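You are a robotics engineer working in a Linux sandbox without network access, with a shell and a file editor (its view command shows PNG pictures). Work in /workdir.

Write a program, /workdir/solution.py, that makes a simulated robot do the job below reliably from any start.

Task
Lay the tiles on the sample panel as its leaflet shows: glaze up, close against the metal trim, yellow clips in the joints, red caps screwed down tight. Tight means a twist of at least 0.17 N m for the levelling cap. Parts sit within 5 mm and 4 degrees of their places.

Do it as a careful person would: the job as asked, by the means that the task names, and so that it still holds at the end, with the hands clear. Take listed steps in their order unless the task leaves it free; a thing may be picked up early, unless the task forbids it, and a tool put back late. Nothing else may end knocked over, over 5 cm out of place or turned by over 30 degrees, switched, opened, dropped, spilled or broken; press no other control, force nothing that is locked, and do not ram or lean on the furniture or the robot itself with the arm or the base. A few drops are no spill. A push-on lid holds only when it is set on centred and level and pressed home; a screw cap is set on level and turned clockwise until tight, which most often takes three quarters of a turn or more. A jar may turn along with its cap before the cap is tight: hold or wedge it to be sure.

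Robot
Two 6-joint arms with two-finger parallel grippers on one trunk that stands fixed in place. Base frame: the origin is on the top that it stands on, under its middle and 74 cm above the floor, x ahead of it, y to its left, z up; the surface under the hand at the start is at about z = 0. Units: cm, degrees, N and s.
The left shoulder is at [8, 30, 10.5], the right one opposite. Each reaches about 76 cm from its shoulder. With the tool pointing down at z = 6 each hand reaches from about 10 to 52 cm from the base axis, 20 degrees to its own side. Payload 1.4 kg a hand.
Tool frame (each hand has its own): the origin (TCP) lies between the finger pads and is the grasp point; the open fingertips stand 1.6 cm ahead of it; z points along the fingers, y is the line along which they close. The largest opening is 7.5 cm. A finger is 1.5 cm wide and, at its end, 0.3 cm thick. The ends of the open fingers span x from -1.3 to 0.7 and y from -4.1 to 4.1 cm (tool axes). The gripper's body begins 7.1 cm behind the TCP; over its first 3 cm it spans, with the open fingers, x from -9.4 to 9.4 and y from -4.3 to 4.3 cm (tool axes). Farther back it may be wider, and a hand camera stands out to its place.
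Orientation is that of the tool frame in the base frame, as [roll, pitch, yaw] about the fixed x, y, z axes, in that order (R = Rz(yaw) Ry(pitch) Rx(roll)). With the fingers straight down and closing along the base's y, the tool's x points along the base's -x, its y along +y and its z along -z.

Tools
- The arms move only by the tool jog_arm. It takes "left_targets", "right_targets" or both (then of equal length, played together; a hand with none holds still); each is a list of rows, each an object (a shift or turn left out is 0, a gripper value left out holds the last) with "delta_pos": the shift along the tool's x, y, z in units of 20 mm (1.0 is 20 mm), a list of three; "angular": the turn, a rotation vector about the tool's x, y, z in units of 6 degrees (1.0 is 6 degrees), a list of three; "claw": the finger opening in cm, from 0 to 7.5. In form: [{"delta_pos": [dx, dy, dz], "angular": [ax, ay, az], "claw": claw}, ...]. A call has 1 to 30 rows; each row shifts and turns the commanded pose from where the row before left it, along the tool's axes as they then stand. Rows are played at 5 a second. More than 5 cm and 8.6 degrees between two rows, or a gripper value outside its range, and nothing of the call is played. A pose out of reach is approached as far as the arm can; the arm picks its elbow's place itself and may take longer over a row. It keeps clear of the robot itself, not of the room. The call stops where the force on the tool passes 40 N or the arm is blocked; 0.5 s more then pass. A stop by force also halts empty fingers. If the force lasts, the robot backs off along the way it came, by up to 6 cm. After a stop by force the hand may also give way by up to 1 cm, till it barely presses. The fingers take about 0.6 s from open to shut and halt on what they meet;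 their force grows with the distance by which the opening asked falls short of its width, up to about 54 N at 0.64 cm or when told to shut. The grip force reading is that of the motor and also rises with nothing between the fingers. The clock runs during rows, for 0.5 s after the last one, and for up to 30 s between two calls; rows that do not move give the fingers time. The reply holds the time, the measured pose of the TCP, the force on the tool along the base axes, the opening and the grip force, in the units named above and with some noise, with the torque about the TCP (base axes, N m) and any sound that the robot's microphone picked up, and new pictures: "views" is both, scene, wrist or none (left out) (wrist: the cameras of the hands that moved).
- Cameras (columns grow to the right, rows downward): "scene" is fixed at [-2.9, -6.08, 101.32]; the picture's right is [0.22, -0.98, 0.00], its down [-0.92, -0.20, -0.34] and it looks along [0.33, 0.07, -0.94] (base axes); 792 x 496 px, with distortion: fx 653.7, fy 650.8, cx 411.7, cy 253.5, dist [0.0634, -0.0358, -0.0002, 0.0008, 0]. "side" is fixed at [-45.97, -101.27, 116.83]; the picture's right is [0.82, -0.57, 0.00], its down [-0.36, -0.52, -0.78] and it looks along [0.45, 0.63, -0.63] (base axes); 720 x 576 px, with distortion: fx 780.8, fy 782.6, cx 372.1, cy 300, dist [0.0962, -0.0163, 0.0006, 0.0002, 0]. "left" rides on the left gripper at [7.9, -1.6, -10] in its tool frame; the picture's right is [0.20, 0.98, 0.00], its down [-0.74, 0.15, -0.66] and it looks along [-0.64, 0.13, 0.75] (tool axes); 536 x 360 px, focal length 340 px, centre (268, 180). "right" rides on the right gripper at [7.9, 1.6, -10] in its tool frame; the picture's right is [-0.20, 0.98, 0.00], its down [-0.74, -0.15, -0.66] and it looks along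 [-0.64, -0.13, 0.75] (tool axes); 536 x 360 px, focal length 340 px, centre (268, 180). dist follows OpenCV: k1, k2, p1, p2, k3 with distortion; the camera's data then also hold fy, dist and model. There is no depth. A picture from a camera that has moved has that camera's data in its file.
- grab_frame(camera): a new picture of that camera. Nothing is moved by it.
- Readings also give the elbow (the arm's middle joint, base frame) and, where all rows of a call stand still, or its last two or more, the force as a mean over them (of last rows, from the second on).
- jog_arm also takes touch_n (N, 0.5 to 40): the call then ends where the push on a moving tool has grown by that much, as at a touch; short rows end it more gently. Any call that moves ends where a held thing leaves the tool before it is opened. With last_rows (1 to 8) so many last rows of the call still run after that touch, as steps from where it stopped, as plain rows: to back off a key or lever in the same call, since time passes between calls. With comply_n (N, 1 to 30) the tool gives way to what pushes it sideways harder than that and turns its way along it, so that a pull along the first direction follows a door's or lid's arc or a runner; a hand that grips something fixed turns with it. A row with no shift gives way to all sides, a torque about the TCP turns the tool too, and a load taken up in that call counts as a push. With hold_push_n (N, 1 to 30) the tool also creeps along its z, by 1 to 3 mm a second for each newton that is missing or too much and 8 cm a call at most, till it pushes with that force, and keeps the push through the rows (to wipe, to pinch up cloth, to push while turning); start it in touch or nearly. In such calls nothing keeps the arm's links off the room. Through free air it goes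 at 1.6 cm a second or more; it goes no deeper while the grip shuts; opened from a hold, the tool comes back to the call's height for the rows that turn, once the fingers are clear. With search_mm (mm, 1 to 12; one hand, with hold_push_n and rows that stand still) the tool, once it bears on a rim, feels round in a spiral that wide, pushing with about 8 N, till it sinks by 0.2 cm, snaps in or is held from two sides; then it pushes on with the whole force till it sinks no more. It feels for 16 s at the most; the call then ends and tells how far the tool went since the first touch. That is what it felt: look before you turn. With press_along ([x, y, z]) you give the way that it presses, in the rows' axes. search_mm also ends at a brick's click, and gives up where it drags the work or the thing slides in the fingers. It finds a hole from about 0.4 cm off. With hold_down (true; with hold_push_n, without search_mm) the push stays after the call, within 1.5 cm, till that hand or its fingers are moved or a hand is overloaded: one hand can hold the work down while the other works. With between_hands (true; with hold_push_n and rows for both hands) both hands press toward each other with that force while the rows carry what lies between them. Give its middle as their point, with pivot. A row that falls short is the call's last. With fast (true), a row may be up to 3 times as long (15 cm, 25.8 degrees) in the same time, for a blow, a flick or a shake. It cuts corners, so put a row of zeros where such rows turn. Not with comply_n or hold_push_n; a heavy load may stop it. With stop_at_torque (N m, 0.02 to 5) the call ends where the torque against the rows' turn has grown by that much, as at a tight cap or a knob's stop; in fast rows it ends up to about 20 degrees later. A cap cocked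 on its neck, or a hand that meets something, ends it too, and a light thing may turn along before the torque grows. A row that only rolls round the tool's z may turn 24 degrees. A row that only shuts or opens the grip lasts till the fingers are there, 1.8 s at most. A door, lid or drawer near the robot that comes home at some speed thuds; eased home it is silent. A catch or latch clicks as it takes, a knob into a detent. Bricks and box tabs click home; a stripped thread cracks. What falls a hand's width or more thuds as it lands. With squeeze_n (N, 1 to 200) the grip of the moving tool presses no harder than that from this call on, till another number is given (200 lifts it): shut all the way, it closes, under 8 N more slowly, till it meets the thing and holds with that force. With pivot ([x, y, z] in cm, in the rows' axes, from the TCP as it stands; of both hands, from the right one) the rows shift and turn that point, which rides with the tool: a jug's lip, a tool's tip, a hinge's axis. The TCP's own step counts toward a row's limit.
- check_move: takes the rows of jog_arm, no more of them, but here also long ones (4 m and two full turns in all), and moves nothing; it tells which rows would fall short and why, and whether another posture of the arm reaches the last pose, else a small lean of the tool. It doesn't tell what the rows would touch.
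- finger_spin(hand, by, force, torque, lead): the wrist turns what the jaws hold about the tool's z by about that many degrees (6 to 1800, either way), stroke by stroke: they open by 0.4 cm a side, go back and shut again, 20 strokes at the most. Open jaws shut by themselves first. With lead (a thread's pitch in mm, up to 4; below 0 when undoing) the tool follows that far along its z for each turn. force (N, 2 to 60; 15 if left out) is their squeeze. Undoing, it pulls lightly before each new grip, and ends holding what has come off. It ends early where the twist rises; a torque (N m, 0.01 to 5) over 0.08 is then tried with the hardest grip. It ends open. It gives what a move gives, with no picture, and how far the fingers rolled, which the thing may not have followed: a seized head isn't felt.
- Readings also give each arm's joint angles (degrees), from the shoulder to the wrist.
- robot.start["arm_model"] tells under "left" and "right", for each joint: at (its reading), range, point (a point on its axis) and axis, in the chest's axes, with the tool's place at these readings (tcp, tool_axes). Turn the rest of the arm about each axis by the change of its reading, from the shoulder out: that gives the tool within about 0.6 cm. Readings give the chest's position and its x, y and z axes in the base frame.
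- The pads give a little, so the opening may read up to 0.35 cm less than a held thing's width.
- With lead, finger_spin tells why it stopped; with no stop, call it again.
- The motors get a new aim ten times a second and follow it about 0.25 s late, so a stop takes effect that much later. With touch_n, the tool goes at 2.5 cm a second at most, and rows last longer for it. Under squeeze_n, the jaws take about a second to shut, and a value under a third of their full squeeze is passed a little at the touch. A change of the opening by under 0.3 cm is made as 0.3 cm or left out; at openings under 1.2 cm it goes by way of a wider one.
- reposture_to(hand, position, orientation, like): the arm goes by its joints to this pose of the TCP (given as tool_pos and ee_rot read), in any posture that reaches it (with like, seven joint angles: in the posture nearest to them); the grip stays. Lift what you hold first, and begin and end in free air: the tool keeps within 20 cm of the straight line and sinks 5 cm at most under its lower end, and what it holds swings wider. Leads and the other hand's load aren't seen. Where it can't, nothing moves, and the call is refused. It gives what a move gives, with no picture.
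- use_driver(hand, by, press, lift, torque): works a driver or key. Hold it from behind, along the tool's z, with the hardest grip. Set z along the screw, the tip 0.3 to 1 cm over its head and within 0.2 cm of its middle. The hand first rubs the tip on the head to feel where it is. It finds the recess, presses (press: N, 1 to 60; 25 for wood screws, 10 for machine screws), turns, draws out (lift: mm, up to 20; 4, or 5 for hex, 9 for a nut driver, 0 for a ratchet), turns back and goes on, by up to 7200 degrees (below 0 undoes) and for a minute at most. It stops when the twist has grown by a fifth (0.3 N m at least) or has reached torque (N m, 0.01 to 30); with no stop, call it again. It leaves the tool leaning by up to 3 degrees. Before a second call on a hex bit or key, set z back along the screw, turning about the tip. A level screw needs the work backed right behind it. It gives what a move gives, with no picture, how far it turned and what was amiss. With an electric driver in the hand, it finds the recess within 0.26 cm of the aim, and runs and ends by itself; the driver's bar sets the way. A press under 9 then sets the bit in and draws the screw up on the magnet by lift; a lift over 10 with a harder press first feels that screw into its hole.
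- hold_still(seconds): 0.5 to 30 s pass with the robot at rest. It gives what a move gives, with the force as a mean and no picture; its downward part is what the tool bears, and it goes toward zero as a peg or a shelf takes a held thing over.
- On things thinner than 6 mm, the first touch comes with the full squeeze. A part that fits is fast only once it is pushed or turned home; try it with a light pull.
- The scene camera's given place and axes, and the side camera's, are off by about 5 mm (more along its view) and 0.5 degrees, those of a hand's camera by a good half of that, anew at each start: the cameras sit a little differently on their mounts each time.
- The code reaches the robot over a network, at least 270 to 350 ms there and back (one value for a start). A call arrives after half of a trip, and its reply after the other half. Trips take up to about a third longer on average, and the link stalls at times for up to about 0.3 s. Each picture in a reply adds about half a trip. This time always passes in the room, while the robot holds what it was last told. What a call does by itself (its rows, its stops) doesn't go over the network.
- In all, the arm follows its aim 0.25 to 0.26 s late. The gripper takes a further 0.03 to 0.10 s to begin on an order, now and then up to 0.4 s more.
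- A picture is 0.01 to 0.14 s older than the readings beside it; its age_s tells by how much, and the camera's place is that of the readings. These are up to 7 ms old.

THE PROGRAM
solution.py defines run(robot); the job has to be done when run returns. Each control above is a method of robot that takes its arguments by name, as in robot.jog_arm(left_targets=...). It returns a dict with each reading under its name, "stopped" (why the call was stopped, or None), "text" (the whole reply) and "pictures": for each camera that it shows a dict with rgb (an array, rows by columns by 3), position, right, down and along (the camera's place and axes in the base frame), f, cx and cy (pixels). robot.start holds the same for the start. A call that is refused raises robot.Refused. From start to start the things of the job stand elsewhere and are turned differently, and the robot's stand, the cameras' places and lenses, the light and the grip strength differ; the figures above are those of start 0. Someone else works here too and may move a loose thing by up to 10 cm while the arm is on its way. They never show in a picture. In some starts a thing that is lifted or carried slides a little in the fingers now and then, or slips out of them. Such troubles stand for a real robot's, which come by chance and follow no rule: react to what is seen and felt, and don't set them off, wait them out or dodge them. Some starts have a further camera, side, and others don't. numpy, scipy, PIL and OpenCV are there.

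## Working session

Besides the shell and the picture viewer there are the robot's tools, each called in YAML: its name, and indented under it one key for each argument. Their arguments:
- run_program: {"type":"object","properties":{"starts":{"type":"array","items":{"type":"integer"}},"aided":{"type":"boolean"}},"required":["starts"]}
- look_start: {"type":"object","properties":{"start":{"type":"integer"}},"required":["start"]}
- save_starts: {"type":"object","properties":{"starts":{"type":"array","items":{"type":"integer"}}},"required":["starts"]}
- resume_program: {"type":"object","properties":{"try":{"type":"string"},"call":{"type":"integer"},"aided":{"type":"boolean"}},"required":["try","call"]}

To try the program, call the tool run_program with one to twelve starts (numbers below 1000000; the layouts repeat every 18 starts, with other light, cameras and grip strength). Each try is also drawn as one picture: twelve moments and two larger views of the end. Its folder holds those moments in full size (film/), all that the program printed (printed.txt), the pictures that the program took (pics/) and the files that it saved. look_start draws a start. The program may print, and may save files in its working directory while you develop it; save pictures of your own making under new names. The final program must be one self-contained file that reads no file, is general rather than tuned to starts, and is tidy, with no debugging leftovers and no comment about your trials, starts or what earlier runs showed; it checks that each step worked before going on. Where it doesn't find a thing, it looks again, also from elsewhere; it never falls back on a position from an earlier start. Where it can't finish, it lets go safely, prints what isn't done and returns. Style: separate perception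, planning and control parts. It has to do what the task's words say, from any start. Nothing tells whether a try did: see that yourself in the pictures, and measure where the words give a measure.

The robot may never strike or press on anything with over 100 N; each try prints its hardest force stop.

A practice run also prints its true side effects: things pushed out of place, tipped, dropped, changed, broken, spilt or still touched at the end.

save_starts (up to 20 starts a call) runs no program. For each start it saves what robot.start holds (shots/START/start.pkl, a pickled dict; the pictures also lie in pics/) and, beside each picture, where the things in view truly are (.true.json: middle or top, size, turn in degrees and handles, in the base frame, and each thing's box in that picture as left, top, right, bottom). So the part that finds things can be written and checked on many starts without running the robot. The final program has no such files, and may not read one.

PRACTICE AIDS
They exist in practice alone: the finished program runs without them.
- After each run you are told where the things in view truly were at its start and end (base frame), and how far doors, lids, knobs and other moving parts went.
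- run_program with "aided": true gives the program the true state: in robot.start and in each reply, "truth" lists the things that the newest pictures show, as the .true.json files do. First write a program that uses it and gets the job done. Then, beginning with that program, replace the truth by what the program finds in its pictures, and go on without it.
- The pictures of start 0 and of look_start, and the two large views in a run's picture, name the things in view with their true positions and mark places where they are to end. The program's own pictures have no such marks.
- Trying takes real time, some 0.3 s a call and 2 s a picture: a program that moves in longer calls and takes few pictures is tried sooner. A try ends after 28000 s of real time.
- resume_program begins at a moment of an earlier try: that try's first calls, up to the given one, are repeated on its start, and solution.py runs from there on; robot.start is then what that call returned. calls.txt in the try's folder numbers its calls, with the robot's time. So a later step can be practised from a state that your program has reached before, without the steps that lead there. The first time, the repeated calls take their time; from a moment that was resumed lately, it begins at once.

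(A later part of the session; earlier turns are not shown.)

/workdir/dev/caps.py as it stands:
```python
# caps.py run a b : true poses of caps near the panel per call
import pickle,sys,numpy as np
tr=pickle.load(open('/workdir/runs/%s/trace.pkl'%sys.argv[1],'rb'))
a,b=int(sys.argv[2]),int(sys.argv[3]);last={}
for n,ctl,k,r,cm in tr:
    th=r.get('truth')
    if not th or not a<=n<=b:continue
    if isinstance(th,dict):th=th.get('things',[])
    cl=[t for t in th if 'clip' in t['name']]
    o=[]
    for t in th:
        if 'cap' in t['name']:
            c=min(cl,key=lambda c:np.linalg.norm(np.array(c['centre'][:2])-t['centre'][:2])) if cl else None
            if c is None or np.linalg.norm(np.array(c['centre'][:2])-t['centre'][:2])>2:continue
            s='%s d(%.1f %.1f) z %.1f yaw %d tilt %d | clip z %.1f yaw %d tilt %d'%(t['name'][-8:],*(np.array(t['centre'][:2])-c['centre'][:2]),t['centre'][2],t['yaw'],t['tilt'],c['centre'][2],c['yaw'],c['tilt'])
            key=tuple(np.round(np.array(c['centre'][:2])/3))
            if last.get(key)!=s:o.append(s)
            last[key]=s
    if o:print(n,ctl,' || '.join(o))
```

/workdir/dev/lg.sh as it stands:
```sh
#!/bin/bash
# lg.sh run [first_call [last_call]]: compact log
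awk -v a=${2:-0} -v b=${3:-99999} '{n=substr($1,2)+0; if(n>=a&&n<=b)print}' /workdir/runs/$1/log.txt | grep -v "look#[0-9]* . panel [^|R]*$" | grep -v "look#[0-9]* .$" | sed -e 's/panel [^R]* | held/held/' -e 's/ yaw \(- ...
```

```bash
cd /workdir && python dev/caps.py 031_start64 480 653 | grep -n "" | cut -c1-200 | sed -n 1,200p | awk 'NR%3==0' | head -70; W=130 dev/lg.sh 031_start64 500 600 | head -130
```

```text
3:485 jog_arm ling cap d(0.0 0.0) z 6.4 yaw -44 tilt 1 | clip z 5.1 yaw -93 tilt 0
6:489 jog_arm ling cap d(0.0 0.0) z 6.3 yaw 158 tilt 1 | clip z 5.1 yaw -93 tilt 1
9:495 jog_arm ling cap d(0.0 0.0) z 6.1 yaw 0 tilt 1 | clip z 5.1 yaw -93 tilt 1
12:499 jog_arm ling cap d(0.0 0.0) z 6.0 yaw -159 tilt 1 | clip z 5.1 yaw -93 tilt 1
15:503 jog_arm ling cap d(0.0 0.0) z 5.9 yaw 43 tilt 1 | clip z 5.1 yaw -93 tilt 1
18:508 jog_arm ling cap d(0.0 0.0) z 5.8 yaw -94 tilt 0 | clip z 5.1 yaw -93 tilt 0
21:511 jog_arm ling cap d(0.0 0.0) z 5.8 yaw -101 tilt 0 | clip z 5.2 yaw -94 tilt 0
24:514 jog_arm ling cap d(0.0 0.0) z 5.8 yaw -109 tilt 1 | clip z 5.2 yaw -94 tilt 1
27:528 jog_arm ling cap d(-0.1 -0.2) z 9.8 yaw 91 tilt 1 | clip z 5.1 yaw -90 tilt 0
30:532 jog_arm ling cap d(0.2 0.0) z 8.8 yaw 91 tilt 2 | clip z 5.1 yaw -90 tilt 0
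33:535 jog_arm ling cap d(0.2 0.0) z 7.5 yaw 91 tilt 3 | clip z 5.1 yaw -90 tilt 0
36:543 jog_arm ling cap d(0.0 0.0) z 6.7 yaw 87 tilt 0 | clip z 5.1 yaw -90 tilt 0
39:548 jog_arm ling cap d(0.0 0.0) z 6.5 yaw -92 tilt 0 | clip z 5.1 yaw -91 tilt 0
42:554 jog_arm ling cap d(0.0 0.0) z 6.2 yaw -90 tilt 0 | clip z 5.1 yaw -93 tilt 0 || ling cap d(0.0 0.0) z 5.8 yaw -110 tilt 0 | clip z 5.1 yaw -93 tilt 0
45:561 jog_arm ling cap d(0.0 0.0) z 6.1 yaw 93 tilt 0 | clip z 5.1 yaw -91 tilt 0
48:565 jog_arm ling cap d(0.0 0.0) z 6.0 yaw -85 tilt 0 | clip z 5.1 yaw -92 tilt 0
51:571 jog_arm ling cap d(0.0 0.0) z 5.8 yaw 78 tilt 0 | clip z 5.1 yaw -93 tilt 0
54:574 jog_arm ling cap d(0.0 0.0) z 5.8 yaw 71 tilt 0 | clip z 5.1 yaw -93 tilt 0
57:577 jog_arm ling cap d(0.0 0.0) z 5.8 yaw 136 tilt 0 | clip z 5.1 yaw -92 tilt 0 || ling cap d(0.0 0.0) z 5.8 yaw 64 tilt 0 | clip z 5.2 yaw -94 tilt 0
60:593 jog_arm ling cap d(0.2 0.0) z 8.7 yaw -161 tilt 0 | clip z 5.1 yaw 89 tilt 0
63:596 jog_arm ling cap d(0.3 0.0) z 9.0 yaw -161 tilt 1 | clip z 5.1 yaw 89 tilt 0
66:599 jog_arm ling cap d(0.0 0.0) z 6.6 yaw -161 tilt 0 | clip z 5.1 yaw 90 tilt 0
69:605 jog_arm ling cap d(0.0 0.0) z 6.7 yaw -161 tilt 1 | clip z 5.1 yaw 90 tilt 1
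72:611 jog_arm ling cap d(0.1 0.0) z 6.6 yaw 23 tilt 1 | clip z 5.1 yaw 89 tilt 1
75:616 jog_arm ling cap d(0.0 0.0) z 6.4 yaw -155 tilt 1 | clip z 5.1 yaw 88 tilt 1
78:620 jog_arm ling cap d(0.0 0.0) z 6.2 yaw 26 tilt 0 | clip z 5.1 yaw 87 tilt 0
81:624 jog_arm ling cap d(0.0 0.0) z 6.1 yaw -149 tilt 1 | clip z 5.1 yaw 91 tilt 1
84:628 jog_arm ling cap d(0.0 0.0) z 6.0 yaw 35 tilt 0 | clip z 5.1 yaw 90 tilt 0
87:634 jog_arm ling cap d(0.0 0.0) z 5.8 yaw -140 tilt 0 | clip z 5.1 yaw 90 tilt 0 || ling cap d(0.0 0.0) z 5.8 yaw -110 tilt 0 | clip z 5.1 yaw -93 tilt 0
90:637 jog_arm ling cap d(0.0 0.0) z 5.8 yaw -169 tilt 0 | clip z 5.1 yaw 87 tilt 0
93:640 jog_arm ling cap d(0.0 0.0) z 5.9 yaw -177 tilt 0 | clip z 5.2 yaw 87 tilt 0 || ling cap d(0.0 0.0) z 5.8 yaw -109 tilt 0 | clip z 5.2 yaw -92 tilt 0
96:643 jog_arm ling cap d(0.0 0.0) z 5.8 yaw 176 tilt 0 | clip z 5.1 yaw 86 tilt 0
99:646 jog_arm ling cap d(0.0 0.0) z 5.8 yaw -107 tilt 0 | clip z 5.1 yaw -90 tilt 0
[508 1082] STOP stopped in row 20 (left hand): the torque grew by the amount asked; the commanded pose is now the measured one
[516 1096] relax lag [0.6 0.12 -0.57 0.37 -1.03 -0.31] F [-1.3, -0.8, 2.1] load at [-5.09 -19.84 4.75]
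[517 1097] strain from -97 to -115 turned 1118 peak 0.41
[519 1098] locate cap sd [0.02 0.04 0.04] 107/131 d [0.06 0.03] est-true [0.12 0.11 0.08] true [-5.2 -19.9 5.8] -111 ERR [0.1 0.11
[520 1101] == checkpoint cap of row 1, right
[520 1101] take cap left [11.23 1.92 0.11] lean -0 w 2.5
[522 1106] look#98 l panel 18/31 REJ corr [0.05 0.03 0.01 -0.02 -0.19 -0.03]
[522 1106] measure cap True 85/110 d [-0.36 -0.44 0.18 0.14 -0.04 1.13] est-true [0.01 -0.15 0.29] true [-36.4 -17.8 1.5] 105 tilt
[527 1114] look#99 l | held 76/81 d [-0.04 -0.02 -0.22 0.8 -0.29 -0.02] est-true [0.06 -0.05 0.41] true [-36.4 -17.8 2.5] 105
[529 1119] look#100 l held 70/82 d [0. -0.01 0.05 0.43 1.58 -0.01] est-true [0.03 0.02 0.06] true [-10.7 -10.8 9.8] yaw 91 tilt 1
[536 1130] relax lag [-0.07 -0.17 -0.15 -0.47 0.16 -0.36] F [0.3, -0.2, 1.4] load at [-10.31 -10.55 5.41]
[541 1141] locate cap sd [0.01 0.03 0.05] 97/119 d [-0.34 -0.09] est-true [0.04 -0.02 0.13] true [-10.7 -10.6 6.7] 87 ERR [-0.18 -
[571 1239] STOP stopped in row 4 (left hand): the torque grew by the amount asked; the commanded pose is now the measured one
[578 1251] relax lag [0.53 -0. -0.44 0.55 -0.79 1.89] F [-0.4, 1.8, 3.2] load at [-10.52 -10.63 4.35]
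[579 1252] strain from 62 to 51 turned 1116 peak 0.40
[581 1254] locate cap sd [0.02 0.03 0.05] 99/126 d [0.07 -0.01] est-true [-0.09 -0.03 0.13] true [-10.5 -10.6 5.8] 66 ERR [-0.11 -
[582 1256] == checkpoint cap of row 2, left
[583 1262] take cap right [23.96 -10.25 1.03] lean 12 w 2.5
[585 1267] measure cap True 90/106 d [0.08 0.02 -0.12 -0.13 0.66 1.04] est-true [0.08 0.03 0.01] true [-23.3 -29.7 2.4] -153 tilt 
[590 1274] look#104 r held 79/79 d [-0.03 0.02 -0.21 -0.14 -0.44 0.03] est-true [-0.04 0.02 0.15] true [-23.4 -29.9 3.5] yaw -153 
[592 1278] look#105 r held 76/81 d [-0.02 -0. 0.07 -0.19 0.65 0.04] est-true [-0.03 0. 0.03] true [-10.5 -25.8 9.5] -161
[599 1289] relax lag [0.22 0.11 0.3 0.39 -0.75 -0.12] F [0.5, 0.9, 2.7] load at [-10.55 -25.9 5.2]
```

```bash
cd /workdir && cat src/10_geometry.py src/20_kit.py
```

```text
"""Lays the tiles, levelling clips and caps on the sample panel as its leaflet shows.

Parts: geometry, the kit, perception, state estimation, planning, control, the job.
Lengths are in cm, and a pose is a 4 x 4 matrix in the base frame.
"""
import contextlib
import copy
import functools
import itertools

import cv2
import numpy as np
from scipy.ndimage import gaussian_filter1d

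# ======================================================================================
# Geometry
# ======================================================================================

DEG = np.pi / 180
EX, EY, EZ = np.eye(3)
HANDS = ("left", "right")
SIDE = {"left": 1, "right": -1}
inv = np.linalg.inv
norm = np.linalg.norm


def unit(v):
    v = np.asarray(v, float)
    return v / np.maximum(norm(v, axis=-1, keepdims=True), 1e-12)


def rotation(vector):
    return cv2.Rodrigues(np.array(vector, float))[0]


def rotation_vector(matrix):
    skew = 0.5 * (matrix - matrix.T)[[2, 0, 1], [1, 2, 0]]
    sine, cosine = norm(skew), 0.5 * (np.trace(matrix) - 1)
    if cosine < -0.99:
        return cv2.Rodrigues(np.array(matrix, float))[0].ravel()
    return skew * (np.arctan2(sine, cosine) / sine if sine > 1e-12 else 1.0)


def make_pose(position=(0, 0, 0), turn=np.eye(3)):
    pose = np.eye(4)
    pose[:3, :3], pose[:3, 3] = turn, position
    return pose


def flat_pose(position, yaw=0.0):
    return make_pose(position, rotation(yaw * EZ))


def squared_up(matrix):
    left, _, right = np.linalg.svd(np.asarray(matrix, float))
    return left @ right


def apply(pose, points):
    return np.asarray(points, float) @ pose[:3, :3].T + pose[:3, 3]


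def shifted(pose, shift):
    return make_pose(pose[:3, 3] + shift, pose[:3, :3])


def nudged(pose, step):
    """The pose shifted by step[:3] and turned about its own origin by step[3:]."""
    return make_pose(pose[:3, 3] + step[:3], rotation(step[3:]) @ pose[:3, :3])


def step_between(first, second):
    return np.r_[second[:3, 3] - first[:3, 3], rotation_vector(second[:3, :3] @ first[:3, :3].T)]


def between(first, second, share):
    return nudged(first, share * step_between(first, second))


def yaw_of(pose):
    return np.arctan2(pose[1, 0] - pose[0, 1], pose[0, 0] + pose[1, 1])


def tilt_of(pose):
    return np.arccos(np.clip(pose[2, 2], -1, 1))


def turn_onto(first, second):
    """The shortest rotation that takes one direction to another."""
    axis = np.cross(unit(first), unit(second))
    return rotation(unit(axis) * np.arctan2(norm(axis), unit(first) @ unit(second)))


def turn_about(point, turn):
    return make_pose(point - turn @ point, turn)


def spread(shift, turn):
    """The covariance of a pose from its deviations along and about the three axes."""
    return np.diag(np.r_[np.broadcast_to(shift, 3), np.broadcast_to(turn, 3)] ** 2)


def box(low, high):
    return np.array(list(itertools.product(*zip(low, high))), float)


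def ring(radius, height, count=40):
    angles = np.linspace(0, 2 * np.pi, count, endpoint=False)
    return np.c_[radius * np.cos(angles), radius * np.sin(angles), np.full(count, height)]


def along(first, second, count):
    """Points spread along a segment, and its direction at each."""
    first, second = np.array(first, float), np.array(second, float)
    share = (np.arange(count)[:, None] + 0.5) / count
    return first + share * (second - first), np.tile(unit(second - first), (count, 1))


class Chain:
    """The six joints of one arm (angles in radians)."""

    MARGINS = np.array([(6, -6), (6, -6), (28, -8), (3, -3), (12, -12), (4, -4)])

    def __init__(self, start, hand):
        model = start["arm_model"][hand]
        chest = make_pose(start["chest position"], squared_up(np.array(start["chest axes"]).T))
        self.used = [i for i, axis in enumerate(model["axis"]) if norm(axis) > 0.5]
        self.rest = np.array(model["at"])[self.used] * DEG
        self.low, self.high = ((np.array(model["range"])[self.used] + self.MARGINS) * DEG).T
        self.points = apply(chest, np.array(model["point"])[self.used])
        self.axes = unit(np.array(model["axis"])[self.used]) @ chest[:3, :3].T
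        self.tool = chest @ make_pose(model["tcp"], squared_up(np.array(model["tool_axes"]).T))
        self.base = self.points[0]

    def forward(self, angles):
        """The tool's pose, and a point on each joint's axis with that axis."""
        turn, shift = np.eye(3), np.zeros(3)
        points, axes = np.empty((6, 3)), np.empty((6, 3))
        for i in range(6):
            points[i], axes[i] = turn @ self.points[i] + shift, turn @ self.axes[i]
            turn = turn @ rotation(self.axes[i] * (angles[i] - self.rest[i]))
            shift = points[i] - turn @ self.points[i]
        return make_pose(shift, turn) @ self.tool, points, axes

    @staticmethod
    def jacobian(pose, points, axes):
        arm = pose[:3, 3] - points
        sweep = axes[:, [1, 2, 0]] * arm[:, [2, 0, 1]] - axes[:, [2, 0, 1]] * arm[:, [1, 2, 0]]
        return np.hstack([sweep, axes]).T

    def seed(self, pose):
        reach, rest = pose[:2, 3] - self.base[:2], self.tool[:2, 3] - self.base[:2]
        swing = np.arctan2(reach[1], reach[0]) - np.arctan2(rest[1], rest[0])
        roll = yaw_of(pose @ inv(self.tool)) - swing
        angles = self.rest.copy()
        angles[0] += swing * self.axes[0, 2]
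        angles[5] += ((roll + np.pi) % (2 * np.pi) - np.pi) * self.axes[5, 2]
        return angles

    def inverse(self, pose, seed=None):
        """Joint angles for a pose with the elbow up, limits aside; None if it is too far."""
        angles = self.seed(pose) if seed is None else np.array(seed)
        weight = np.array([1, 1, 1, 20, 20, 20.0])
        for _ in range(14):
            now, points, axes = self.forward(angles)
            error = step_between(now, pose) * weight
            if norm(error) < 2e-3:
                return angles
            jacobian = self.jacobian(now, points, axes) * weight[:, None]
            change = np.linalg.solve(jacobian.T @ jacobian + 0.3 * np.eye(6), jacobian.T @ error)
            angles = angles + change * min(1, 0.45 / np.abs(change).max())
            angles[2] = max(angles[2], self.low[2] - 8 * DEG)
        return None

    def nearest(self, pose, seed):
        """Joint angles within the limits that reach a pose's place, and its turn as far as they can."""
        angles, weight = np.clip(seed, self.low, self.high), np.array([1, 1, 1, 2, 2, 2.0])
        for _ in range(12):
            now, points, axes = self.forward(angles)
            error = step_between(now, pose) * weight
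            jacobian = self.jacobian(now, points, axes) * weight[:, None]
            for _ in range(2):
                change = np.linalg.solve(jacobian.T @ jacobian + 0.2 * np.eye(6), jacobian.T @ error)
                jacobian[:, (angles <= self.low) & (change < 0) | (angles >= self.high) & (change > 0)] = 0
            angles = np.clip(angles + change * min(1, 0.3 / max(np.abs(change).max(), 1e-9)), self.low, self.high)
            if np.abs(change).max() < 1e-4:
                break
        return angles

    def slack(self, angles):
        """How far the joint nearest to its limit is from it."""
        return np.minimum(angles - self.low, self.high - angles).min()


# ======================================================================================
# The kit, the leaflet and the gripper
# ======================================================================================

# The panel's frame: origin under the inner corner of the trim, at the height of the bench,
# x towards the far trim and y towards the left trim.
BOARD_TOP, RACK_TOP, SLAB_TOP, RIB_TOP, TRIM_TOP = 0.9, 1.7, 3.13, 3.43, 4.4
PANEL_LOW, PANEL_HIGH = np.array([-18.6, -31.75, BOARD_TOP]), np.array([1.3, 1.25, SLAB_TOP])
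PANEL_MIDDLE = np.r_[(PANEL_LOW + PANEL_HIGH)[:2] / 2, RIB_TOP]
BOARD = np.array([-27.7, -57.25, 0]), np.array([2.3, 26.75, BOARD_TOP])
RACKS, RACK_PLACES = (12.25, -42.75), (-1.1, -9.3, -17.5)
RAILS = [(np.array([-20.5, y - 0.6, 0]), np.array([1.8, y + 0.6, RACK_TOP])) for y in np.add.outer(RACKS, (-5, 5)).ravel()]
TRIMS = (((0, -31.42, SLAB_TOP), (1, 1, TRIM_TOP)), ((-18.07, 0, SLAB_TOP), (1, 1, TRIM_TOP)))
RIB_ENDS, RIB_WIDTH, RIB_PITCH = (-18.07, -0.08), 0.36, 0.75
RIBS = np.concatenate([np.linspace(*group) for group in (
    (-0.28, -3.09, 5), (-6.08, -9.10, 5), (-12.08, -18.40, 8), (-21.39, -24.40, 5), (-27.40, -31.04, 6))])
LANES = (-4.6, -10.6, -19.9, -25.9)

# Each part's frame has its origin in the middle of its underside, with z up.
TILE = np.array([5.0, 15.0, 0.9])
GLAZE_START, GLAZE_ROUNDING = 0.58, 0.05
TILE_TOP = RIB_TOP + TILE[2]
FOOT = np.array([3.6, 2.4, 0.15])
STEM = np.array([0.2, 1.0, 4.0])
CAP_HEIGHT, SKIRT_RADIUS, SKIRT_RIM, NECK_RADIUS, NECK_START, BORE_RADIUS = 3.0, 1.88, 0.3, 1.25, 1.5, 0.62
STEM_TOP = SLAB_TOP + STEM[2]
THREAD_START, THREAD_PITCH = 5.2, 0.3
JOINT, TRIM_GAP = 0.3, 0.03


def standing(size):
    return np.array([-size[0] / 2, -size[1] / 2, 0]), np.array([size[0] / 2, size[1] / 2, size[2]])


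class Kind:
    """A sort of part: its colour, its convex pieces, and the boxes that hide what is behind it."""

    def __init__(self, name, shape, colour, pieces, boxes):
        self.name, self.shape, self.colour, self.pieces, self.boxes = name, shape, colour, pieces, boxes
        self.corners = np.vstack(pieces)
        self.count, self.edge_noise = (3, 2.0) if shape == "tile" else (4, 1.2)
        self.middle = np.array([0, 0, 0.4 * self.corners[:, 2].max()])


GREEN, WHITE = (Kind(f"{colour} tile", "tile", colour, [box(*standing(TILE))], [standing(TILE)])
                for colour in ("green", "white"))
CLIP = Kind("clip", "clip", "yellow", [box(*standing(FOOT)), box(*standing(STEM))], [standing(FOOT), standing(STEM)])
CAP = Kind("cap", "cap", "red",
           [np.vstack([ring(SKIRT_RADIUS, 0), ring(SKIRT_RADIUS, SKIRT_RIM), ring(NECK_RADIUS, NECK_START)]),
            np.vstack([ring(NECK_RADIUS, NECK_START), ring(NECK_RADIUS, CAP_HEIGHT)])],
           [standing((3.6, 3.6, 1.0)), standing((2.5, 2.5, CAP_HEIGHT))])
KINDS = (GREEN, WHITE, CLIP, CAP)


def footprint(kind):
    """Points spread under a standing part."""
    reach = kind.corners.max(0)
    return np.array([(x, y, 0) for x in np.linspace(-reach[0], reach[0], 5)
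                     for y in np.linspace(-reach[1], reach[1], 15 if kind.shape == "tile" else 5)])


class Slot:
    """The place of one part on the panel."""

    def __init__(self, kind, row, column, position, under=None):
        self.kind, self.row, self.column, self.pose = kind, row, column, make_pose(position)
        self.under, self.part, self.done = under, None, False

    def take_in(self, part):
        self.part, part.slot = part, self

    def clear(self):
        self.part.slot, self.part, self.done = None, None, False

    def beneath(self):
        return [] if self.under is None else [self.under.part]

    def __str__(self):
        return f"{self.kind.name} of row {self.row + 1}, {HANDS[self.column]}"


def leaflet():
    """The slots in the leaflet's order: chequered rows from the far trim on, each followed
    by the two clips of its joint, and last a cap for each clip."""
    slots, caps = [], []
    for row in range(3):
        x = -TRIM_GAP - TILE[0] / 2 - row * (TILE[0] + JOINT)
        for column in range(2):
            y = -TRIM_GAP - TILE[1] / 2 - column * (TILE[1] + JOINT)
            slots.append(Slot((GREEN, WHITE)[(row + column) % 2], row, column, (x, y, RIB_TOP)))
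        for column in range(2 if row < 2 else 0):
            joint = x - (TILE[0] + JOINT) / 2, LANES[2 * column + row]
            slots.append(Slot(CLIP, row, column, (*joint, SLAB_TOP)))
            caps.append(Slot(CAP, row, column, (*joint, TILE_TOP), under=slots[-1]))
    return slots + caps


# A finger in the tool's frame, y counted outward from its pad: the corners of its outline
# as the hand's camera sees it, and its sections as (z, least x, thickness there, greatest thickness).
FINGERTIP, BLADE, WIDEST = 1.5, 0.66, 7.5
FINGER_OUTLINE = np.array([(-3.74, 0.15, -2.13), (-0.62, -0.01, 1.40), (0.65, 0.02, 1.50),
                           (0.65, 0.29, 1.50), (0.66, 0.77, -1.21), (0.64, 2.07, -4.26)])
FINGER_SECTIONS = ((FINGERTIP, -0.62, 0.3, 0.3), (-1.2, -2.95, 0.5, 0.8), (-2.2, -3.85, 0.6, 1.2),
                   (-5.0, -7.4, 1.8, 2.45), (-7.1, -9.4, 2.6, 2.6))
PALM = (-9.4, -4.3, -10.1), (0.7, 4.3, -7.1)
CAMERA_BODY = (6.5, -3.2, -12.6), (9.6, 3.2, -9.0)


def finger_pieces(opening):
    """The convex pieces of both fingers."""
    sections = [np.array([(BLADE, 0, z), (BLADE, thick, z), (back, thin, z), (back, 0, z)]) + opening / 2 * EY
                for z, back, thin, thick in FINGER_SECTIONS]
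    return [np.vstack(pair) * (1, side, 1) for side in (1, -1) for pair in zip(sections, sections[1:])]
```

```bash
cd /workdir && cat src/30_vision.py
```

```text
# ======================================================================================
# Perception: pictures, edges and model fits
# ======================================================================================

def sample(image, pixels):
    """The image's values at any array of pixel positions; zero outside of it."""
    flat = pixels.reshape(-1, 2).astype(np.float32) - 0.5
    count = len(flat)
    flat = np.vstack([flat, np.zeros((1000 - count % 1000, 2), np.float32)]).reshape(-1, 1000, 2)
    values = cv2.remap(image, np.clip(flat, -9, 9999), None, cv2.INTER_LINEAR)
    return values.reshape((-1,) + image.shape[2:])[:count].reshape(pixels.shape[:-1] + image.shape[2:])


def ramp(values, low, high):
    return np.clip((values - low) / (high - low), 0, 1).astype(np.float32)


class View:
    """One picture, its camera's pose, and the part of it that the gripper leaves free."""

    def __init__(self, picture, opening=None):
        self.opening = opening
        self.rgb = cv2.GaussianBlur(np.asarray(picture["rgb"], np.float32), (0, 0), 0.6)
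        self.focal = np.array([picture["f"], picture.get("fy", picture["f"])])
        self.centre = np.array([picture["cx"], picture["cy"]])
        self.distortion = np.array(picture.get("dist", np.zeros(5)), float)
        axes = np.array([picture["right"], picture["down"], picture["along"]])
        self.pose = make_pose(picture["position"], squared_up(axes.T))
        self.free = np.ones(self.rgb.shape[:2], np.float32)
        self.log = np.log(self.rgb + 8)
        self.channels = {"bright": np.log(self.rgb.mean(2) + 8)}

    def channel(self, name):
        """An image that is high where things have that colour."""
        if name not in self.channels:
            red, green, blue = self.log[..., 0], self.log[..., 1], self.log[..., 2]
            if name == "yellow":
                value = (ramp(green - blue - 1.3 * np.maximum(red - green, 0.15), 0.12, 0.55)
                         * ramp(red - green, -0.15, 0))
            elif name == "red":
                value = ramp(red - green, 0.45, 0.85) * ramp(green - blue, 0.55, 0.35)
            elif name == "green":
                value = green - red
            else:
                value = blue - 1.5 * np.maximum(green - red + 0.02, 0)
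            self.channels[name] = value
        return self.channels[name]

    def project(self, points):
        local = (np.asarray(points, float) - self.pose[:3, 3]) @ self.pose[:3, :3]
        flat = local[..., :2] / np.maximum(local[..., 2:], 0.05)
        if self.distortion.any():
            square = np.minimum((flat ** 2).sum(-1, keepdims=True), 1.5)
            flat = flat * (1 + self.distortion[0] * square + self.distortion[1] * square ** 2)
        return flat * self.focal + self.centre

    def rays(self, pixels):
        seen = flat = (np.asarray(pixels, float) - self.centre) / self.focal
        for _ in range(4 if self.distortion.any() else 0):
            square = (flat ** 2).sum(-1, keepdims=True)
            flat = seen / (1 + self.distortion[0] * square + self.distortion[1] * square ** 2)
        return np.concatenate([flat, np.ones_like(flat[..., :1])], -1) @ self.pose[:3, :3].T

    def on_level(self, pixels, height):
        """Where the pixels' rays meet a level plane."""
        rays = self.rays(pixels)
        return self.pose[:3, 3] + rays * (height - self.pose[2, 3]) / np.minimum(rays[..., 2:], -1e-3)

    def pixel_grid(self):
        rows, columns = np.indices(self.free.shape)
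        return np.dstack([columns, rows]) + 0.5

    def cover(self, pieces, margin=0):
        """The mask of what these convex pieces cover."""
        mask = np.zeros(self.free.shape, np.uint8)
        for piece in pieces:
            pixels = np.clip(self.project(piece) - 0.5, -3000, 3000)
            cv2.fillConvexPoly(mask, cv2.convexHull(np.round(pixels * 8).astype(np.int32)), 1, shift=3)
        if margin:
            mask = cv2.dilate(mask, cv2.getStructuringElement(cv2.MORPH_ELLIPSE, (2 * margin + 1,) * 2))
        return mask > 0

    def mask_gripper(self, tool):
        self.free[self.cover([apply(tool, piece) for piece in finger_pieces(self.opening)], 3)] = 0
        rays = self.rays(self.pixel_grid()) @ tool[:3, :3]
        self.free[np.arctan2(-rays[..., 0], rays[..., 2]) > 58 * DEG] = 0

    def around(self, point, radius):
        """The piece of this view that holds a ball; None if the ball is out of the picture."""
        pixels = self.project(point + box((-radius,) * 3, (radius,) * 3))
        left, top = np.clip(pixels.min(0), 0, None).astype(int)
        right, bottom = np.minimum(pixels.max(0), self.free.shape[::-1]).astype(int)
        if min(right - left, bottom - top) < 8:
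            return None
        piece = copy.copy(self)
        piece.rgb, piece.log, piece.free = (image[top:bottom, left:right] for image in (self.rgb, self.log, self.free))
        piece.channels = {name: image[top:bottom, left:right] for name, image in self.channels.items()}
        piece.centre = self.centre - (left, top)
        return piece

    def shows(self, points):
        return sample(self.free, self.project(points)) > 0.99


def hidden(eye, points, boxes):
    """Which points lie behind or in one of the boxes, each a pose with two corners."""
    behind = np.zeros(len(points), bool)
    for pose, low, high in boxes:
        back = inv(pose)
        start = apply(back, eye)
        way = apply(back, points) - start
        way[np.abs(way) < 1e-9] = 1e-9
        first, second = (np.asarray(low) - start) / way, (np.asarray(high) - start) / way
        enter, leave = np.minimum(first, second).max(1), np.maximum(first, second).min(1)
        behind |= (enter < leave) & (enter < 0.998) & (leave > 0)
    return behind


def outline(view, pose, pieces, spacing=4.0):
    """Points on the outline of a body made of convex pieces, with the body to their left."""
    pixels = [view.project(apply(pose, piece)) for piece in pieces]
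    hulls = [cv2.convexHull(p.astype(np.float32), clockwise=True, returnPoints=False).ravel() for p in pixels]
    points, directions = [], []
    for i, (piece, seen, hull) in enumerate(zip(pieces, pixels, hulls)):
        following = np.roll(hull, -1)
        ends = np.r_[0, np.cumsum(norm(seen[following] - seen[hull], axis=1))]
        marks = np.arange(spacing / 2, ends[-1], max(spacing, ends[-1] / 200))
        side = np.searchsorted(ends, marks) - 1
        share = ((marks - ends[side]) / (ends[side + 1] - ends[side]))[:, None]
        first, second = piece[hull[side]], piece[following[side]]
        here = first + share * (second - first)
        way = unit(seen[following[side]] - seen[hull[side]])
        outside = view.project(apply(pose, here)) + 1.5 * way[:, ::-1] * (-1, 1)
        keep = np.ones(len(here), bool)
        for j, (other, other_hull) in enumerate(zip(pixels, hulls)):
            if j != i:
                corners = other[other_hull]
                way, offsets = np.roll(corners, -1, 0) - corners, outside[:, None] - corners
                keep &= (offsets[..., 0] * way[:, 1] - offsets[..., 1] * way[:, 0]).min(1) < 0
        points.append(here[keep])
        directions.append(unit(second - first)[keep])
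    return np.vstack(points), np.vstack(directions)


def edge_axes(view, points, directions):
    """The pixels of points on edges, with the edges' tangents and their normals to the left."""
    pixels = view.project(points)
    tangent = unit(view.project(points + 0.01 * directions) - pixels)
    return pixels, tangent, tangent[:, ::-1] * (1, -1)


def find_edges(view, points, directions, cue, reach):
    """Seeks an edge across each point, within reach pixels. The cue's channel rises to the
    left of the direction; "any" takes every change of colour. Gives which points could be
    looked at, which of them have an edge, the edges' pixels, and their normals."""
    pixels, tangent, normal = edge_axes(view, points, directions)
    offsets = np.arange(-np.ceil(reach) - 1.5, np.ceil(reach) + 1.6, 0.5)
    grid = (pixels[:, None, None] + offsets[:, None, None] * normal[:, None, None]
            + np.array([-1.2, 0, 1.2])[:, None] * tangent[:, None, None])
    free = (sample(view.free, grid) > 0.99).all(2)
    free = free[:, 2:] & free[:, :-2]
    offsets = offsets[1:-1]
    looked = free[:, np.abs(offsets) <= 1.5].all(1)
    colours = sample(view.rgb, grid).mean(2)
    change = norm(colours[:, 2:] - colours[:, :-2], axis=2)
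    if cue == "any":
        strength, least = change / (colours[:, 1:-1].mean(2) + 8), 0.035
    else:
        profile = sample(view.channel(cue), grid).mean(2)
        strength, least = profile[:, 2:] - profile[:, :-2], 0.08 if cue in ("yellow", "red") else 0.018
    strength = strength * free
    rows, last = np.arange(len(points)), len(offsets) - 2
    best = np.clip((strength * np.exp(-0.5 * (offsets / reach) ** 2)).argmax(1), 1, last)
    found = looked & (strength[rows, best] > least)
    if cue in ("bright", "white", "green"):
        level = colours[..., 1] - colours[..., 0] if cue == "green" else np.exp(profile)
        change = level[:, 2:] - level[:, :-2]
    for _ in range(3):
        before, here, after = (change[rows, best + k] for k in (-1, 0, 1))
        best = np.clip(best + (after > np.maximum(here, before)) - (before > np.maximum(here, after)), 1, last)
    before, here, after = (change[rows, best + k] for k in (-1, 0, 1))
    found &= (here >= before) & (here >= after) & free[rows, best]
    distance = offsets[best] + np.clip(0.25 * (before - after) / np.minimum(before - 2 * here + after, -1e-9), -1, 1)
    return looked, found, pixels + distance[:, None] * normal, normal


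class Fit:
    """A fitted pose with its covariance, and how many of the edges looked for agree with it."""

    def __init__(self, pose, covariance, agreed, looked):
        self.pose, self.covariance, self.agreed, self.looked = pose, covariance, agreed, looked
        self.share, self.merit = agreed / max(looked, 1), 3 * agreed - 2 * looked


def fit_edges(views, edges, prior, covariance, blockers=(), start=None, reaches=(6, 4, 3, 2, 2), noise=1.0):
    """Fits a body's pose to the views. edges(view, pose) lists its (points, directions, cue)."""
    pose = prior if start is None else start
    stiffness = information = inv(covariance)
    agreed = looked = 0
    for reach in reaches:
        matches, looked = [], 0
        for view in views:
            for points, directions, cue in edges(view, pose):
                placed = apply(pose, points)
                keep = view.shows(placed) & ~hidden(view.pose[:3, 3], placed, blockers)
                if keep.any():
                    seen, found, pixels, normals = find_edges(
                        view, placed[keep], directions[keep] @ pose[:3, :3].T, cue, reach)
                    matches.append((view, points[keep][found], pixels[found], normals[found]))
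                    looked += seen.sum()
        for _ in range(3):
            information, pull, agreed = stiffness.copy(), stiffness @ step_between(pose, prior), 0
            for view, points, pixels, normals in matches:
                placed = apply(pose, points)
                here = view.project(placed)
                errors = ((pixels - here) * normals).sum(1)
                slope = np.stack([((view.project(placed + 1e-3 * axis) - here) * normals).sum(1) / 1e-3
                                  for axis in np.eye(3)], 1)
                jacobian = np.hstack([slope, np.cross(placed - pose[:3, 3], slope)])
                weights = 1 / (1 + (errors / (0.35 * max(reach, 2 * noise))) ** 2) ** 1.5 / noise ** 2
                information += jacobian.T @ (jacobian * weights[:, None])
                pull += jacobian.T @ (weights * errors)
                agreed += (np.abs(errors) < 0.9 * max(1.0, noise)).sum()
            pose = nudged(pose, np.linalg.solve(information, pull))
    return Fit(pose, inv(information), int(agreed), int(looked))


def step_grid(*ranges):
    """All steps whose six components come from these (largest, spacing) pairs; None keeps one at 0."""
    values = [np.arange(-round(r[0] / r[1]), round(r[0] / r[1]) + 1) * r[1] if r else [0.0] for r in ranges]
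    return np.stack(np.meshgrid(*values), -1).reshape(-1, 6)


def search_edges(view, edges, pose, steps, blockers=(), span=2.5):
    """The pose, one of these steps away, with the most contrast across the body's edges."""
    score = -1e-3 * norm(steps, axis=1)
    for points, directions, cue in edges(view, pose):
        placed = apply(pose, points)
        keep = ~hidden(view.pose[:3, 3], placed, blockers)
        if cue == "any" or not keep.any():
            continue
        normal = edge_axes(view, placed[keep], directions[keep] @ pose[:3, :3].T)[2]
        pixels = view.project(placed[keep] + steps[:, None, :3] + np.cross(steps[:, None, 3:], placed[keep] - pose[:3, 3]))
        inner, outer = pixels + span * normal, pixels - span * normal
        contrast = np.clip(sample(view.channel(cue), inner) - sample(view.channel(cue), outer), -0.1, 0.3)
        score += (contrast * (sample(view.free, inner) * sample(view.free, outer) > 0.99)).sum(1)
    return nudged(pose, steps[score.argmax()])


def joined(segments):
    points, directions = zip(*(along(*segment) for segment in segments))
    return np.vstack(points), np.vstack(directions)


def circle_edge(radius, height, count):
    points = ring(radius, height, count)
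    return points, unit(np.cross(EZ, points * (1, 1, 0)))


def rib_segments():
    half = RIB_WIDTH / 2
    for y in RIBS:
        yield (-17.9, y - half, RIB_TOP), (-0.5, y - half, RIB_TOP), 14
        yield (-0.5, y + half, RIB_TOP), (-17.9, y + half, RIB_TOP), 14
        yield (RIB_ENDS[0], y + 0.1, RIB_TOP), (RIB_ENDS[0], y - 0.1, RIB_TOP), 1
        yield (RIB_ENDS[1], y - 0.1, RIB_TOP), (RIB_ENDS[1], y + 0.1, RIB_TOP), 1


RIB_EDGES = joined(rib_segments())
RIM_EDGES = joined([
    ((0, -0.5, TRIM_TOP), (0, -31, TRIM_TOP), 40), ((1, 0.5, TRIM_TOP), (1, -31, TRIM_TOP), 40),
    ((-0.5, 0, TRIM_TOP), (-17.6, 0, TRIM_TOP), 25), ((0.5, 1, TRIM_TOP), (-17.6, 1, TRIM_TOP), 25),
    ((PANEL_LOW[0], 0.5, SLAB_TOP), (PANEL_LOW[0], -31.3, SLAB_TOP), 40),
    ((-18.2, PANEL_LOW[1], SLAB_TOP), (0.5, PANEL_LOW[1], SLAB_TOP), 25),
    ((-18.07, 0.2, TRIM_TOP), (-18.07, 0.8, TRIM_TOP), 2), ((0.2, -31.42, TRIM_TOP), (0.8, -31.42, TRIM_TOP), 2)])
CROSS_RIMS = joined([((x, -0.5, z), (x, -31, z), 40) for x, z in (
    (0, TRIM_TOP), (1, TRIM_TOP), (0, SLAB_TOP), (PANEL_LOW[0], SLAB_TOP), (PANEL_LOW[0], BOARD_TOP))])[0]


def panel_edges(view, pose):
    points, directions = RIB_EDGES
    placed = apply(pose, points)
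    pixels, _, normal = edge_axes(view, placed, directions @ pose[:3, :3].T)
    across = view.project(placed + RIB_WIDTH * np.cross(EZ, directions) @ pose[:3, :3].T) - pixels
    wide = np.abs((across * normal).sum(1)) > 2.8
    return [(points[wide], directions[wide], "bright"), (*RIM_EDGES, "any")]


def tile_edges(view, pose, colour, blockers):
    """The rim of the glaze: on a side that the camera faces, where it meets the brown body."""
    eye, edges = view.pose[:3, 3], []
    corners = np.array([(1, -1, 0), (1, 1, 0), (-1, 1, 0), (-1, -1, 0)]) * TILE / 2
    for first, second, count in zip(corners, np.roll(corners, -1, 0), (44, 16, 44, 16)):
        points, directions = along(first + 0.03 * (second - first), second + 0.03 * (first - second), count)
        outward = np.cross(directions[0], EZ)
        top, seam = points + TILE[2] * EZ - GLAZE_ROUNDING * outward, points + GLAZE_START * EZ
        facing = unit(apply(inv(pose), eye) - top) @ outward > (0.1 if colour == "green" else 0.45)
        open_side = ~hidden(eye, apply(pose, seam + 0.7 * outward), blockers) & facing
        edges.append((top[~open_side], directions[~open_side], colour))
        edges.append((seam[open_side], directions[open_side], "green"))
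    return edges


def part_edges(kind, blockers=()):
    """A part's edges. The flat top of a cap does not look red in the hand's shadow."""
    def edges(view, pose):
        if kind.shape == "tile":
            return tile_edges(view, pose, kind.colour, blockers)
        points, directions = outline(view, pose, kind.pieces, 3.0)
        if kind is CLIP or unit(view.pose[:3, 3] - apply(pose, CAP_HEIGHT * EZ)) @ pose[:3, 2] < 0.35:
            return [(points, directions, kind.colour)]
        top, (bore, around) = points[:, 2] > CAP_HEIGHT - 0.01, circle_edge(BORE_RADIUS, CAP_HEIGHT, 20)
        return [(points[~top], directions[~top], "red"), (points[top], directions[top], "any"), (bore, -around, "bright")]
    return edges


def fit_part(view, kind, prior, covariance, blockers=(), start=None, reach=7, noise=0.0):
    return fit_edges([view], part_edges(kind, blockers), prior, covariance, blockers, start,
                     [*range(reach, 2, -2), 3, 2.5], max(noise, kind.edge_noise))


def finger_edges(view, _):
    segments = []
    for side in (1, -1):
        corners = (FINGER_OUTLINE + view.opening / 2 * EY) * (1, side, 1)
        for first, second, count, trim in zip(corners, corners[1:], (16, 6, 1, 10, 12), (0.08, 0.15, 0.3, 0.1, 0.1)):
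            ends = first + trim * (second - first), second + trim * (first - second)
            segments.append((*ends[::side], count))
    return [(*joined(segments), "bright")]
```

```bash
cd /workdir && cat src/35_finders.py
```

```text
# ======================================================================================
# Perception: finding things without a close guess
# ======================================================================================

def camera_mount(views):
    """Where a hand's camera sits in the tool's frame, from its views of the fingers.
    The views' pose is the camera's nominal place."""
    start = search_edges(views[-1], finger_edges, np.eye(4), step_grid(*[(0.8, 0.08)] * 3, None, None, None), span=2)
    fit = fit_edges(views, finger_edges, np.eye(4), spread(0.25, 0.25 * DEG), start=start,
                    reaches=(5, 4, 3, 2, 2), noise=0.6)
    return inv(fit.pose) @ views[-1].pose if fit.share > 0.6 else None


def search_panel(view, pose, covered):
    """The panel's pose in a hand's view when the guess is centimetres and degrees off. The
    ribs' vanishing point gives their direction, and their pattern the place across them."""
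    camera, light = inv(pose) @ view.pose, view.channel("bright")
    rays = view.rays(view.pixel_grid()) @ view.pose[:3, :3]

    def on_ribs():
        ways = rays @ camera[:3, :3].T
        spots = camera[:3, 3] + ways * (RIB_TOP - camera[2, 3]) / np.minimum(ways[..., 2:], -1e-3)
        return ((spots[..., :2] > (-17.2, -33)) & (spots[..., :2] < (-1, 2))).all(2) & (view.free > 0) & ~covered

    smooth = cv2.GaussianBlur(light, (0, 0), 1)
    across, down = cv2.Sobel(smooth, cv2.CV_32F, 1, 0) / 8, cv2.Sobel(smooth, cv2.CV_32F, 0, 1) / 8
    xx, xy, yy = (cv2.GaussianBlur(image, (0, 0), 2.5) for image in (across * across, across * down, down * down))
    lined = on_ribs() & (np.hypot(xx - yy, 2 * xy) > np.maximum(1e-4, 0.8 * (xx + yy)))
    if lined.sum() < 1500:
        return None
    slant = 0.5 * np.arctan2(2 * xy, xx - yy)[lined]
    planes = unit(np.cross(rays[lined], np.c_[-np.sin(slant), np.cos(slant), 0 * slant]))
    direction = camera[0, :3]
    for width in (0.1, 0.07, 0.04, 0.02, 0.02, 0.01, 0.01):
        weights = 1 / (1 + (planes @ direction / width) ** 2) ** 2
        least = np.linalg.eigh((planes * weights[:, None]).T @ planes)[1][:, 0]
        direction = least * np.sign(least @ direction)
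    pivot = apply(camera, 12.7 * EZ)
    camera = turn_about(pivot, turn_onto(camera[:3, :3] @ direction, EX)) @ camera

    def bearing_bin(y, depth):
        return np.clip((np.arctan2(y, depth) + 1.6) * 1000, 0, 3199).astype(int)

    ribbed = on_ribs()
    ways = rays[ribbed] @ camera[:3, :3].T
    bins = bearing_bin(ways[:, 1], -ways[:, 2])
    counts = gaussian_filter1d(np.bincount(bins, minlength=3200).astype(float), 1.5)
    profile = gaussian_filter1d(np.bincount(bins, light[ribbed], 3200), 1.5) / np.maximum(counts, 1e-6)
    lines = np.r_[RIBS, np.add.outer(LANES, (-0.7, 0, 0.7)).ravel()] + np.array([0, -0.5, 0.5])[:, None] * RIB_PITCH
    shifts = step_grid(None, (3.2, 0.08), (1.6, 0.12), None, None, None)[:, :3]
    choices = []
    for roll in np.arange(-7, 7.1, 0.5) * DEG:
        turned = turn_about(pivot, rotation(roll * EX)) @ camera
        eyes = (turned[:3, 3] + shifts)[:, None, None]
        bins = np.clip(bearing_bin(lines - eyes[..., 1], eyes[..., 2] - RIB_TOP) - round(roll * 1000), 0, 3199)
        seen, rises = (counts[bins] > 3).all(1), profile[bins[:, :1]] - profile[bins[:, 1:]]
        score = ((np.clip(rises.min(1), -0.1, 0.1) * seen)[:, :len(RIBS)].sum(1)
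                 - (np.clip(np.abs(rises).sum(1), 0, 0.1) * seen)[:, len(RIBS):].sum(1))
        choices.append((score.max(), shifted(turned, shifts[score.argmax()])))
    return view.pose @ inv(max(choices, key=lambda choice: choice[0])[1])


def slide_scores(view, pose, slides, blockers):
    """How well the ribs' ends and the rims across the ribs show with the panel slid along its ribs."""
    light, eye, score = view.channel("bright"), view.pose[:3, 3], np.zeros(len(slides))
    for end, inward in zip(RIB_ENDS, (0.25, -0.25)):
        inside_out, beside = end + np.array([inward, -inward]), np.array([0, -0.5, 0.5]) * RIB_PITCH
        points = np.stack(np.broadcast_arrays(inside_out[:, None, None], RIBS + beside[:, None], RIB_TOP), -1)
        pixels = view.project(apply(pose, points + slides[:, None, None, None, None] * EX))
        values = sample(light, pixels)
        ridges = np.clip((values[:, :, :1] - values[:, :, 1:]).min(2), 0, 0.1)
        shown = (sample(view.free, pixels) > 0.99).all((1, 2)) & ~hidden(eye, apply(pose, points[0, 0]), blockers)
        score += 10 * ((ridges[:, 0] - ridges[:, 1]) * shown).sum(1)
    rims = apply(pose, CROSS_RIMS[~hidden(eye, apply(pose, CROSS_RIMS + (-0.02, 0, 0.02)), blockers)])
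    if len(rims):
        normals = edge_axes(view, rims, pose[:3, 1])[2]
        pixels = view.project(rims + slides[:, None, None] * pose[:3, 0])
        first, second = pixels + 1.3 * normals, pixels - 1.3 * normals
        shown = sample(view.free, first) * sample(view.free, second) > 0.99
        score += 4 * (np.minimum(np.abs(sample(light, first) - sample(light, second)), 0.12) * shown).sum(1)
    return gaussian_filter1d(score, 1.5)


def glaze_scores(view, kind, pose, way, slides, blockers):
    """How well a tile's colour ends at its hinder side, with the tile slid that way."""
    across = np.sign(way @ pose[:3, 0]) * (np.array([[0.4], [-0.4]]) - TILE[0] / 2)
    points = apply(pose, np.stack(np.broadcast_arrays(across, np.linspace(-7, 7, 30), TILE[2] + 0.1), -1))
    pixels = view.project(points + slides[:, None, None, None] * way)
    covered = hidden(view.pose[:3, 3], points.reshape(-1, 3), blockers).reshape(2, -1)
    shown = ((sample(view.free, pixels) > 0.99) & ~covered).all(1)
    colour = sample(view.channel(kind.colour), pixels)
    return 4 * (np.clip(colour[:, 0] - colour[:, 1], 0, 0.5) * shown).sum(1)


def resting_turns(kind):
    """The ways in which a clip or a cap may stand, lean or lie."""
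    headings = np.arange(0, 360, 15) * DEG
    leans = [rotation(22 * DEG * np.array([np.cos(a), np.sin(a), 0])) for a in headings[::3]]
    if kind is CAP:
        return ([np.eye(3), rotation(np.pi * EX)] + leans
                + [rotation(a * EZ) @ rotation(tilt * DEG * EX) for a in headings for tilt in (60, 102)])
    return ([rotation(a * EZ) @ lean for a in headings[:12] for lean in [np.eye(3)] + leans]
            + [rotation(a * EZ) @ rotation(lying * DEG) for a in headings for lying in (100 * EX, 113 * EY)])


def resting_pose(kind, turn, middle, level):
    """The pose with that turn whose middle is over a point and whose lowest point is at a level."""
    return make_pose(np.r_[(middle - turn @ kind.middle)[:2], level - (kind.corners @ turn[2]).min()], turn)


def colour_mask(view, kind):
    mask = (view.channel(kind.colour) * view.free > 0.5).astype(np.uint8)
    return cv2.morphologyEx(mask, cv2.MORPH_CLOSE, np.ones((3, 3), np.uint8)) > 0


def silhouette(view, kind, pose, margin=0):
    return view.cover([apply(pose, piece) for piece in kind.pieces], margin) & (view.free > 0)


def overlap(first, second):
    return (first & second).sum() / max((first | second).sum(), 1)


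def centre_of(mask):
    moments = cv2.moments(mask.astype(np.uint8), True)
    return np.array([moments["m10"], moments["m01"]]) / max(moments["m00"], 1) + 0.5


def blobs(view, mask, height):
    """The mask's patches as (a pixel of it, its place at that height, the area that it covers there)."""
    count, labels, stats, centres = cv2.connectedComponentsWithStats(mask.astype(np.uint8))
    for label in np.flatnonzero(stats[:, cv2.CC_STAT_AREA] >= 30):
        if label:
            place = view.on_level(centres[label] + 0.5, height)
            depth = (place - view.pose[:3, 3]) @ view.pose[:3, 2]
            slant = depth / norm(place - view.pose[:3, 3])
            area = stats[label, cv2.CC_STAT_AREA] * (depth / view.focal[0]) ** 2 * slant
            yield labels == label, place, area


def fit_blob(view, kind, patch, level, blockers):
    """The pose in which a clip or a cap best explains a patch of its colour, and how well."""
    height = level + kind.middle[2]
    middle = view.on_level(centre_of(patch), height)
    piece = view.around(middle, 4.2)
    if piece is None:
        return None, 0.0
    left, top = np.round(view.centre - piece.centre).astype(int)
    patch = patch[top:, left:][:piece.free.shape[0], :piece.free.shape[1]]
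    guesses = []
    for turn in resting_turns(kind):
        pose = resting_pose(kind, turn, middle, level)
        for _ in range(2):
            shape = silhouette(piece, kind, pose)
            if shape.any():
                pose = shifted(pose, middle - piece.on_level(centre_of(shape), height))
        guesses.append((overlap(silhouette(piece, kind, pose), patch), pose))
    guesses.sort(key=lambda guess: -guess[0])
    fits = [fit_part(piece, kind, pose, spread((1, 1, 0.6), 15 * DEG), blockers, reach=9) for _, pose in guesses[:6]]
    scores = [overlap(silhouette(piece, kind, fit.pose), patch) + 0.3 * fit.share for fit in fits]
    return fits[int(np.argmax(scores))], max(scores) / 1.3


class TopView:
    """A level plane of the bench as the scene camera sees it, drawn from straight above."""

    STEP, SIZE, MIDDLE = 0.25, 560, np.array([30.0, 5.0])

    def __init__(self, view, height):
        cells = np.moveaxis(np.indices((self.SIZE, self.SIZE)), 0, -1)
        self.places = self.MIDDLE + (cells - (self.SIZE - 1) / 2) * self.STEP
        self.pixels = view.project(np.dstack([self.places, np.full(cells.shape[:2], height)]))
        self.height = height

    def mean(self, image, size, offset=(0, 0)):
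        """At each cell, the mean over a rectangle that lies at an offset from it."""
        rows, columns = np.maximum(1, np.round(np.array(size) / self.STEP)).astype(int) | 1
        return np.roll(cv2.blur(image, (columns, rows)), -np.round(np.array(offset) / self.STEP).astype(int), (0, 1))

    def best(self, images, score, yaws):
        """For each cell the best score over the yaws, and that yaw. score takes the images,
        turned so that a thing with the yaw lies along their axes."""
        flat = [sample(image, self.pixels) for image in images]
        middle, size = ((self.SIZE - 1) / 2,) * 2, (self.SIZE,) * 2
        scores = []
        for yaw in yaws:
            turn = cv2.getRotationMatrix2D(middle, -yaw / DEG, 1)
            turned = score(*(cv2.warpAffine(image, turn, size) for image in flat))
            scores.append(cv2.warpAffine(turned, turn, size, flags=cv2.INTER_LINEAR | cv2.WARP_INVERSE_MAP))
        return np.max(scores, 0), np.asarray(yaws)[np.argmax(scores, 0)]

    def sides(self, image, free, size, limits):
        """For a rectangle at each cell, how much the image rises inward across each of its four sides."""
        rises = []
        for axis in (0, 1):
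            rise = np.clip(np.roll(image, 2, axis) - np.roll(image, -2, axis), -limits[1], limits[1])
            rise *= np.roll(free, 2, axis) * np.roll(free, -2, axis) > 0.99
            length = np.roll((0, 0.9 * size[1 - axis]), axis)
            for sign in (1, -1):
                offset = np.roll((sign * size[axis] / 2, 0), axis)
                rises.append(self.mean(np.clip(sign * rise, *limits), length, offset))
        return np.array(rises)

    def pose_at(self, score, yaws, level):
        cell = np.unravel_index(score.argmax(), score.shape)
        return flat_pose(np.r_[self.places[cell], level], yaws[cell]), score[cell]


def find_panel(view):
    """The panel's pose in the scene picture: a grey, ribbed rectangle on the wooden board."""
    top, size = TopView(view, SLAB_TOP), (PANEL_HIGH - PANEL_LOW)[:2]

    def score(grey, light, free):
        slopes = [np.minimum(np.abs(np.roll(light, 1, axis) - light), 0.08) * (free > 0.99) for axis in (0, 1)]
        return top.sides(grey, free, size, (-0.1, 0.3)).mean(0) + 6 * top.mean(slopes[1] - slopes[0], size - 2)

    images = view.log[..., 2] - view.log[..., 0], view.channel("bright"), view.free
    middle, quality = top.pose_at(*top.best(images, score, np.arange(-40, 40.1, 1.25) * DEG), 0.0)
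    return middle @ make_pose(-PANEL_MIDDLE * (1, 1, 0)), quality


def find_tiles(view, kind, allowed):
    """Poses of this colour's tiles in the scene picture, best first. allowed tells where to look."""
    top = TopView(view, RACK_TOP + TILE[2])
    tint = view.channel("green")

    def score(colour, green, free):
        rises = top.sides(colour, free, TILE, (-0.1, 0.35))
        inside = top.mean(green, 0.7 * TILE[:2])
        return (rises.min(0) + rises.mean(0)) / 2 * ((inside > 0.12) == (kind is GREEN))

    scores, yaws = top.best((view.channel(kind.colour), tint, view.free), score, np.arange(-90, 90, 3) * DEG)
    scores *= allowed(top.places)
    while True:
        pose, quality = top.pose_at(scores, yaws, RACK_TOP)
        if quality < 0.17:
            return
        yield pose
        scores *= (np.abs((top.places - pose[:2, 3]) @ pose[:2, :2]) > (3.5, 9)).any(2)
```

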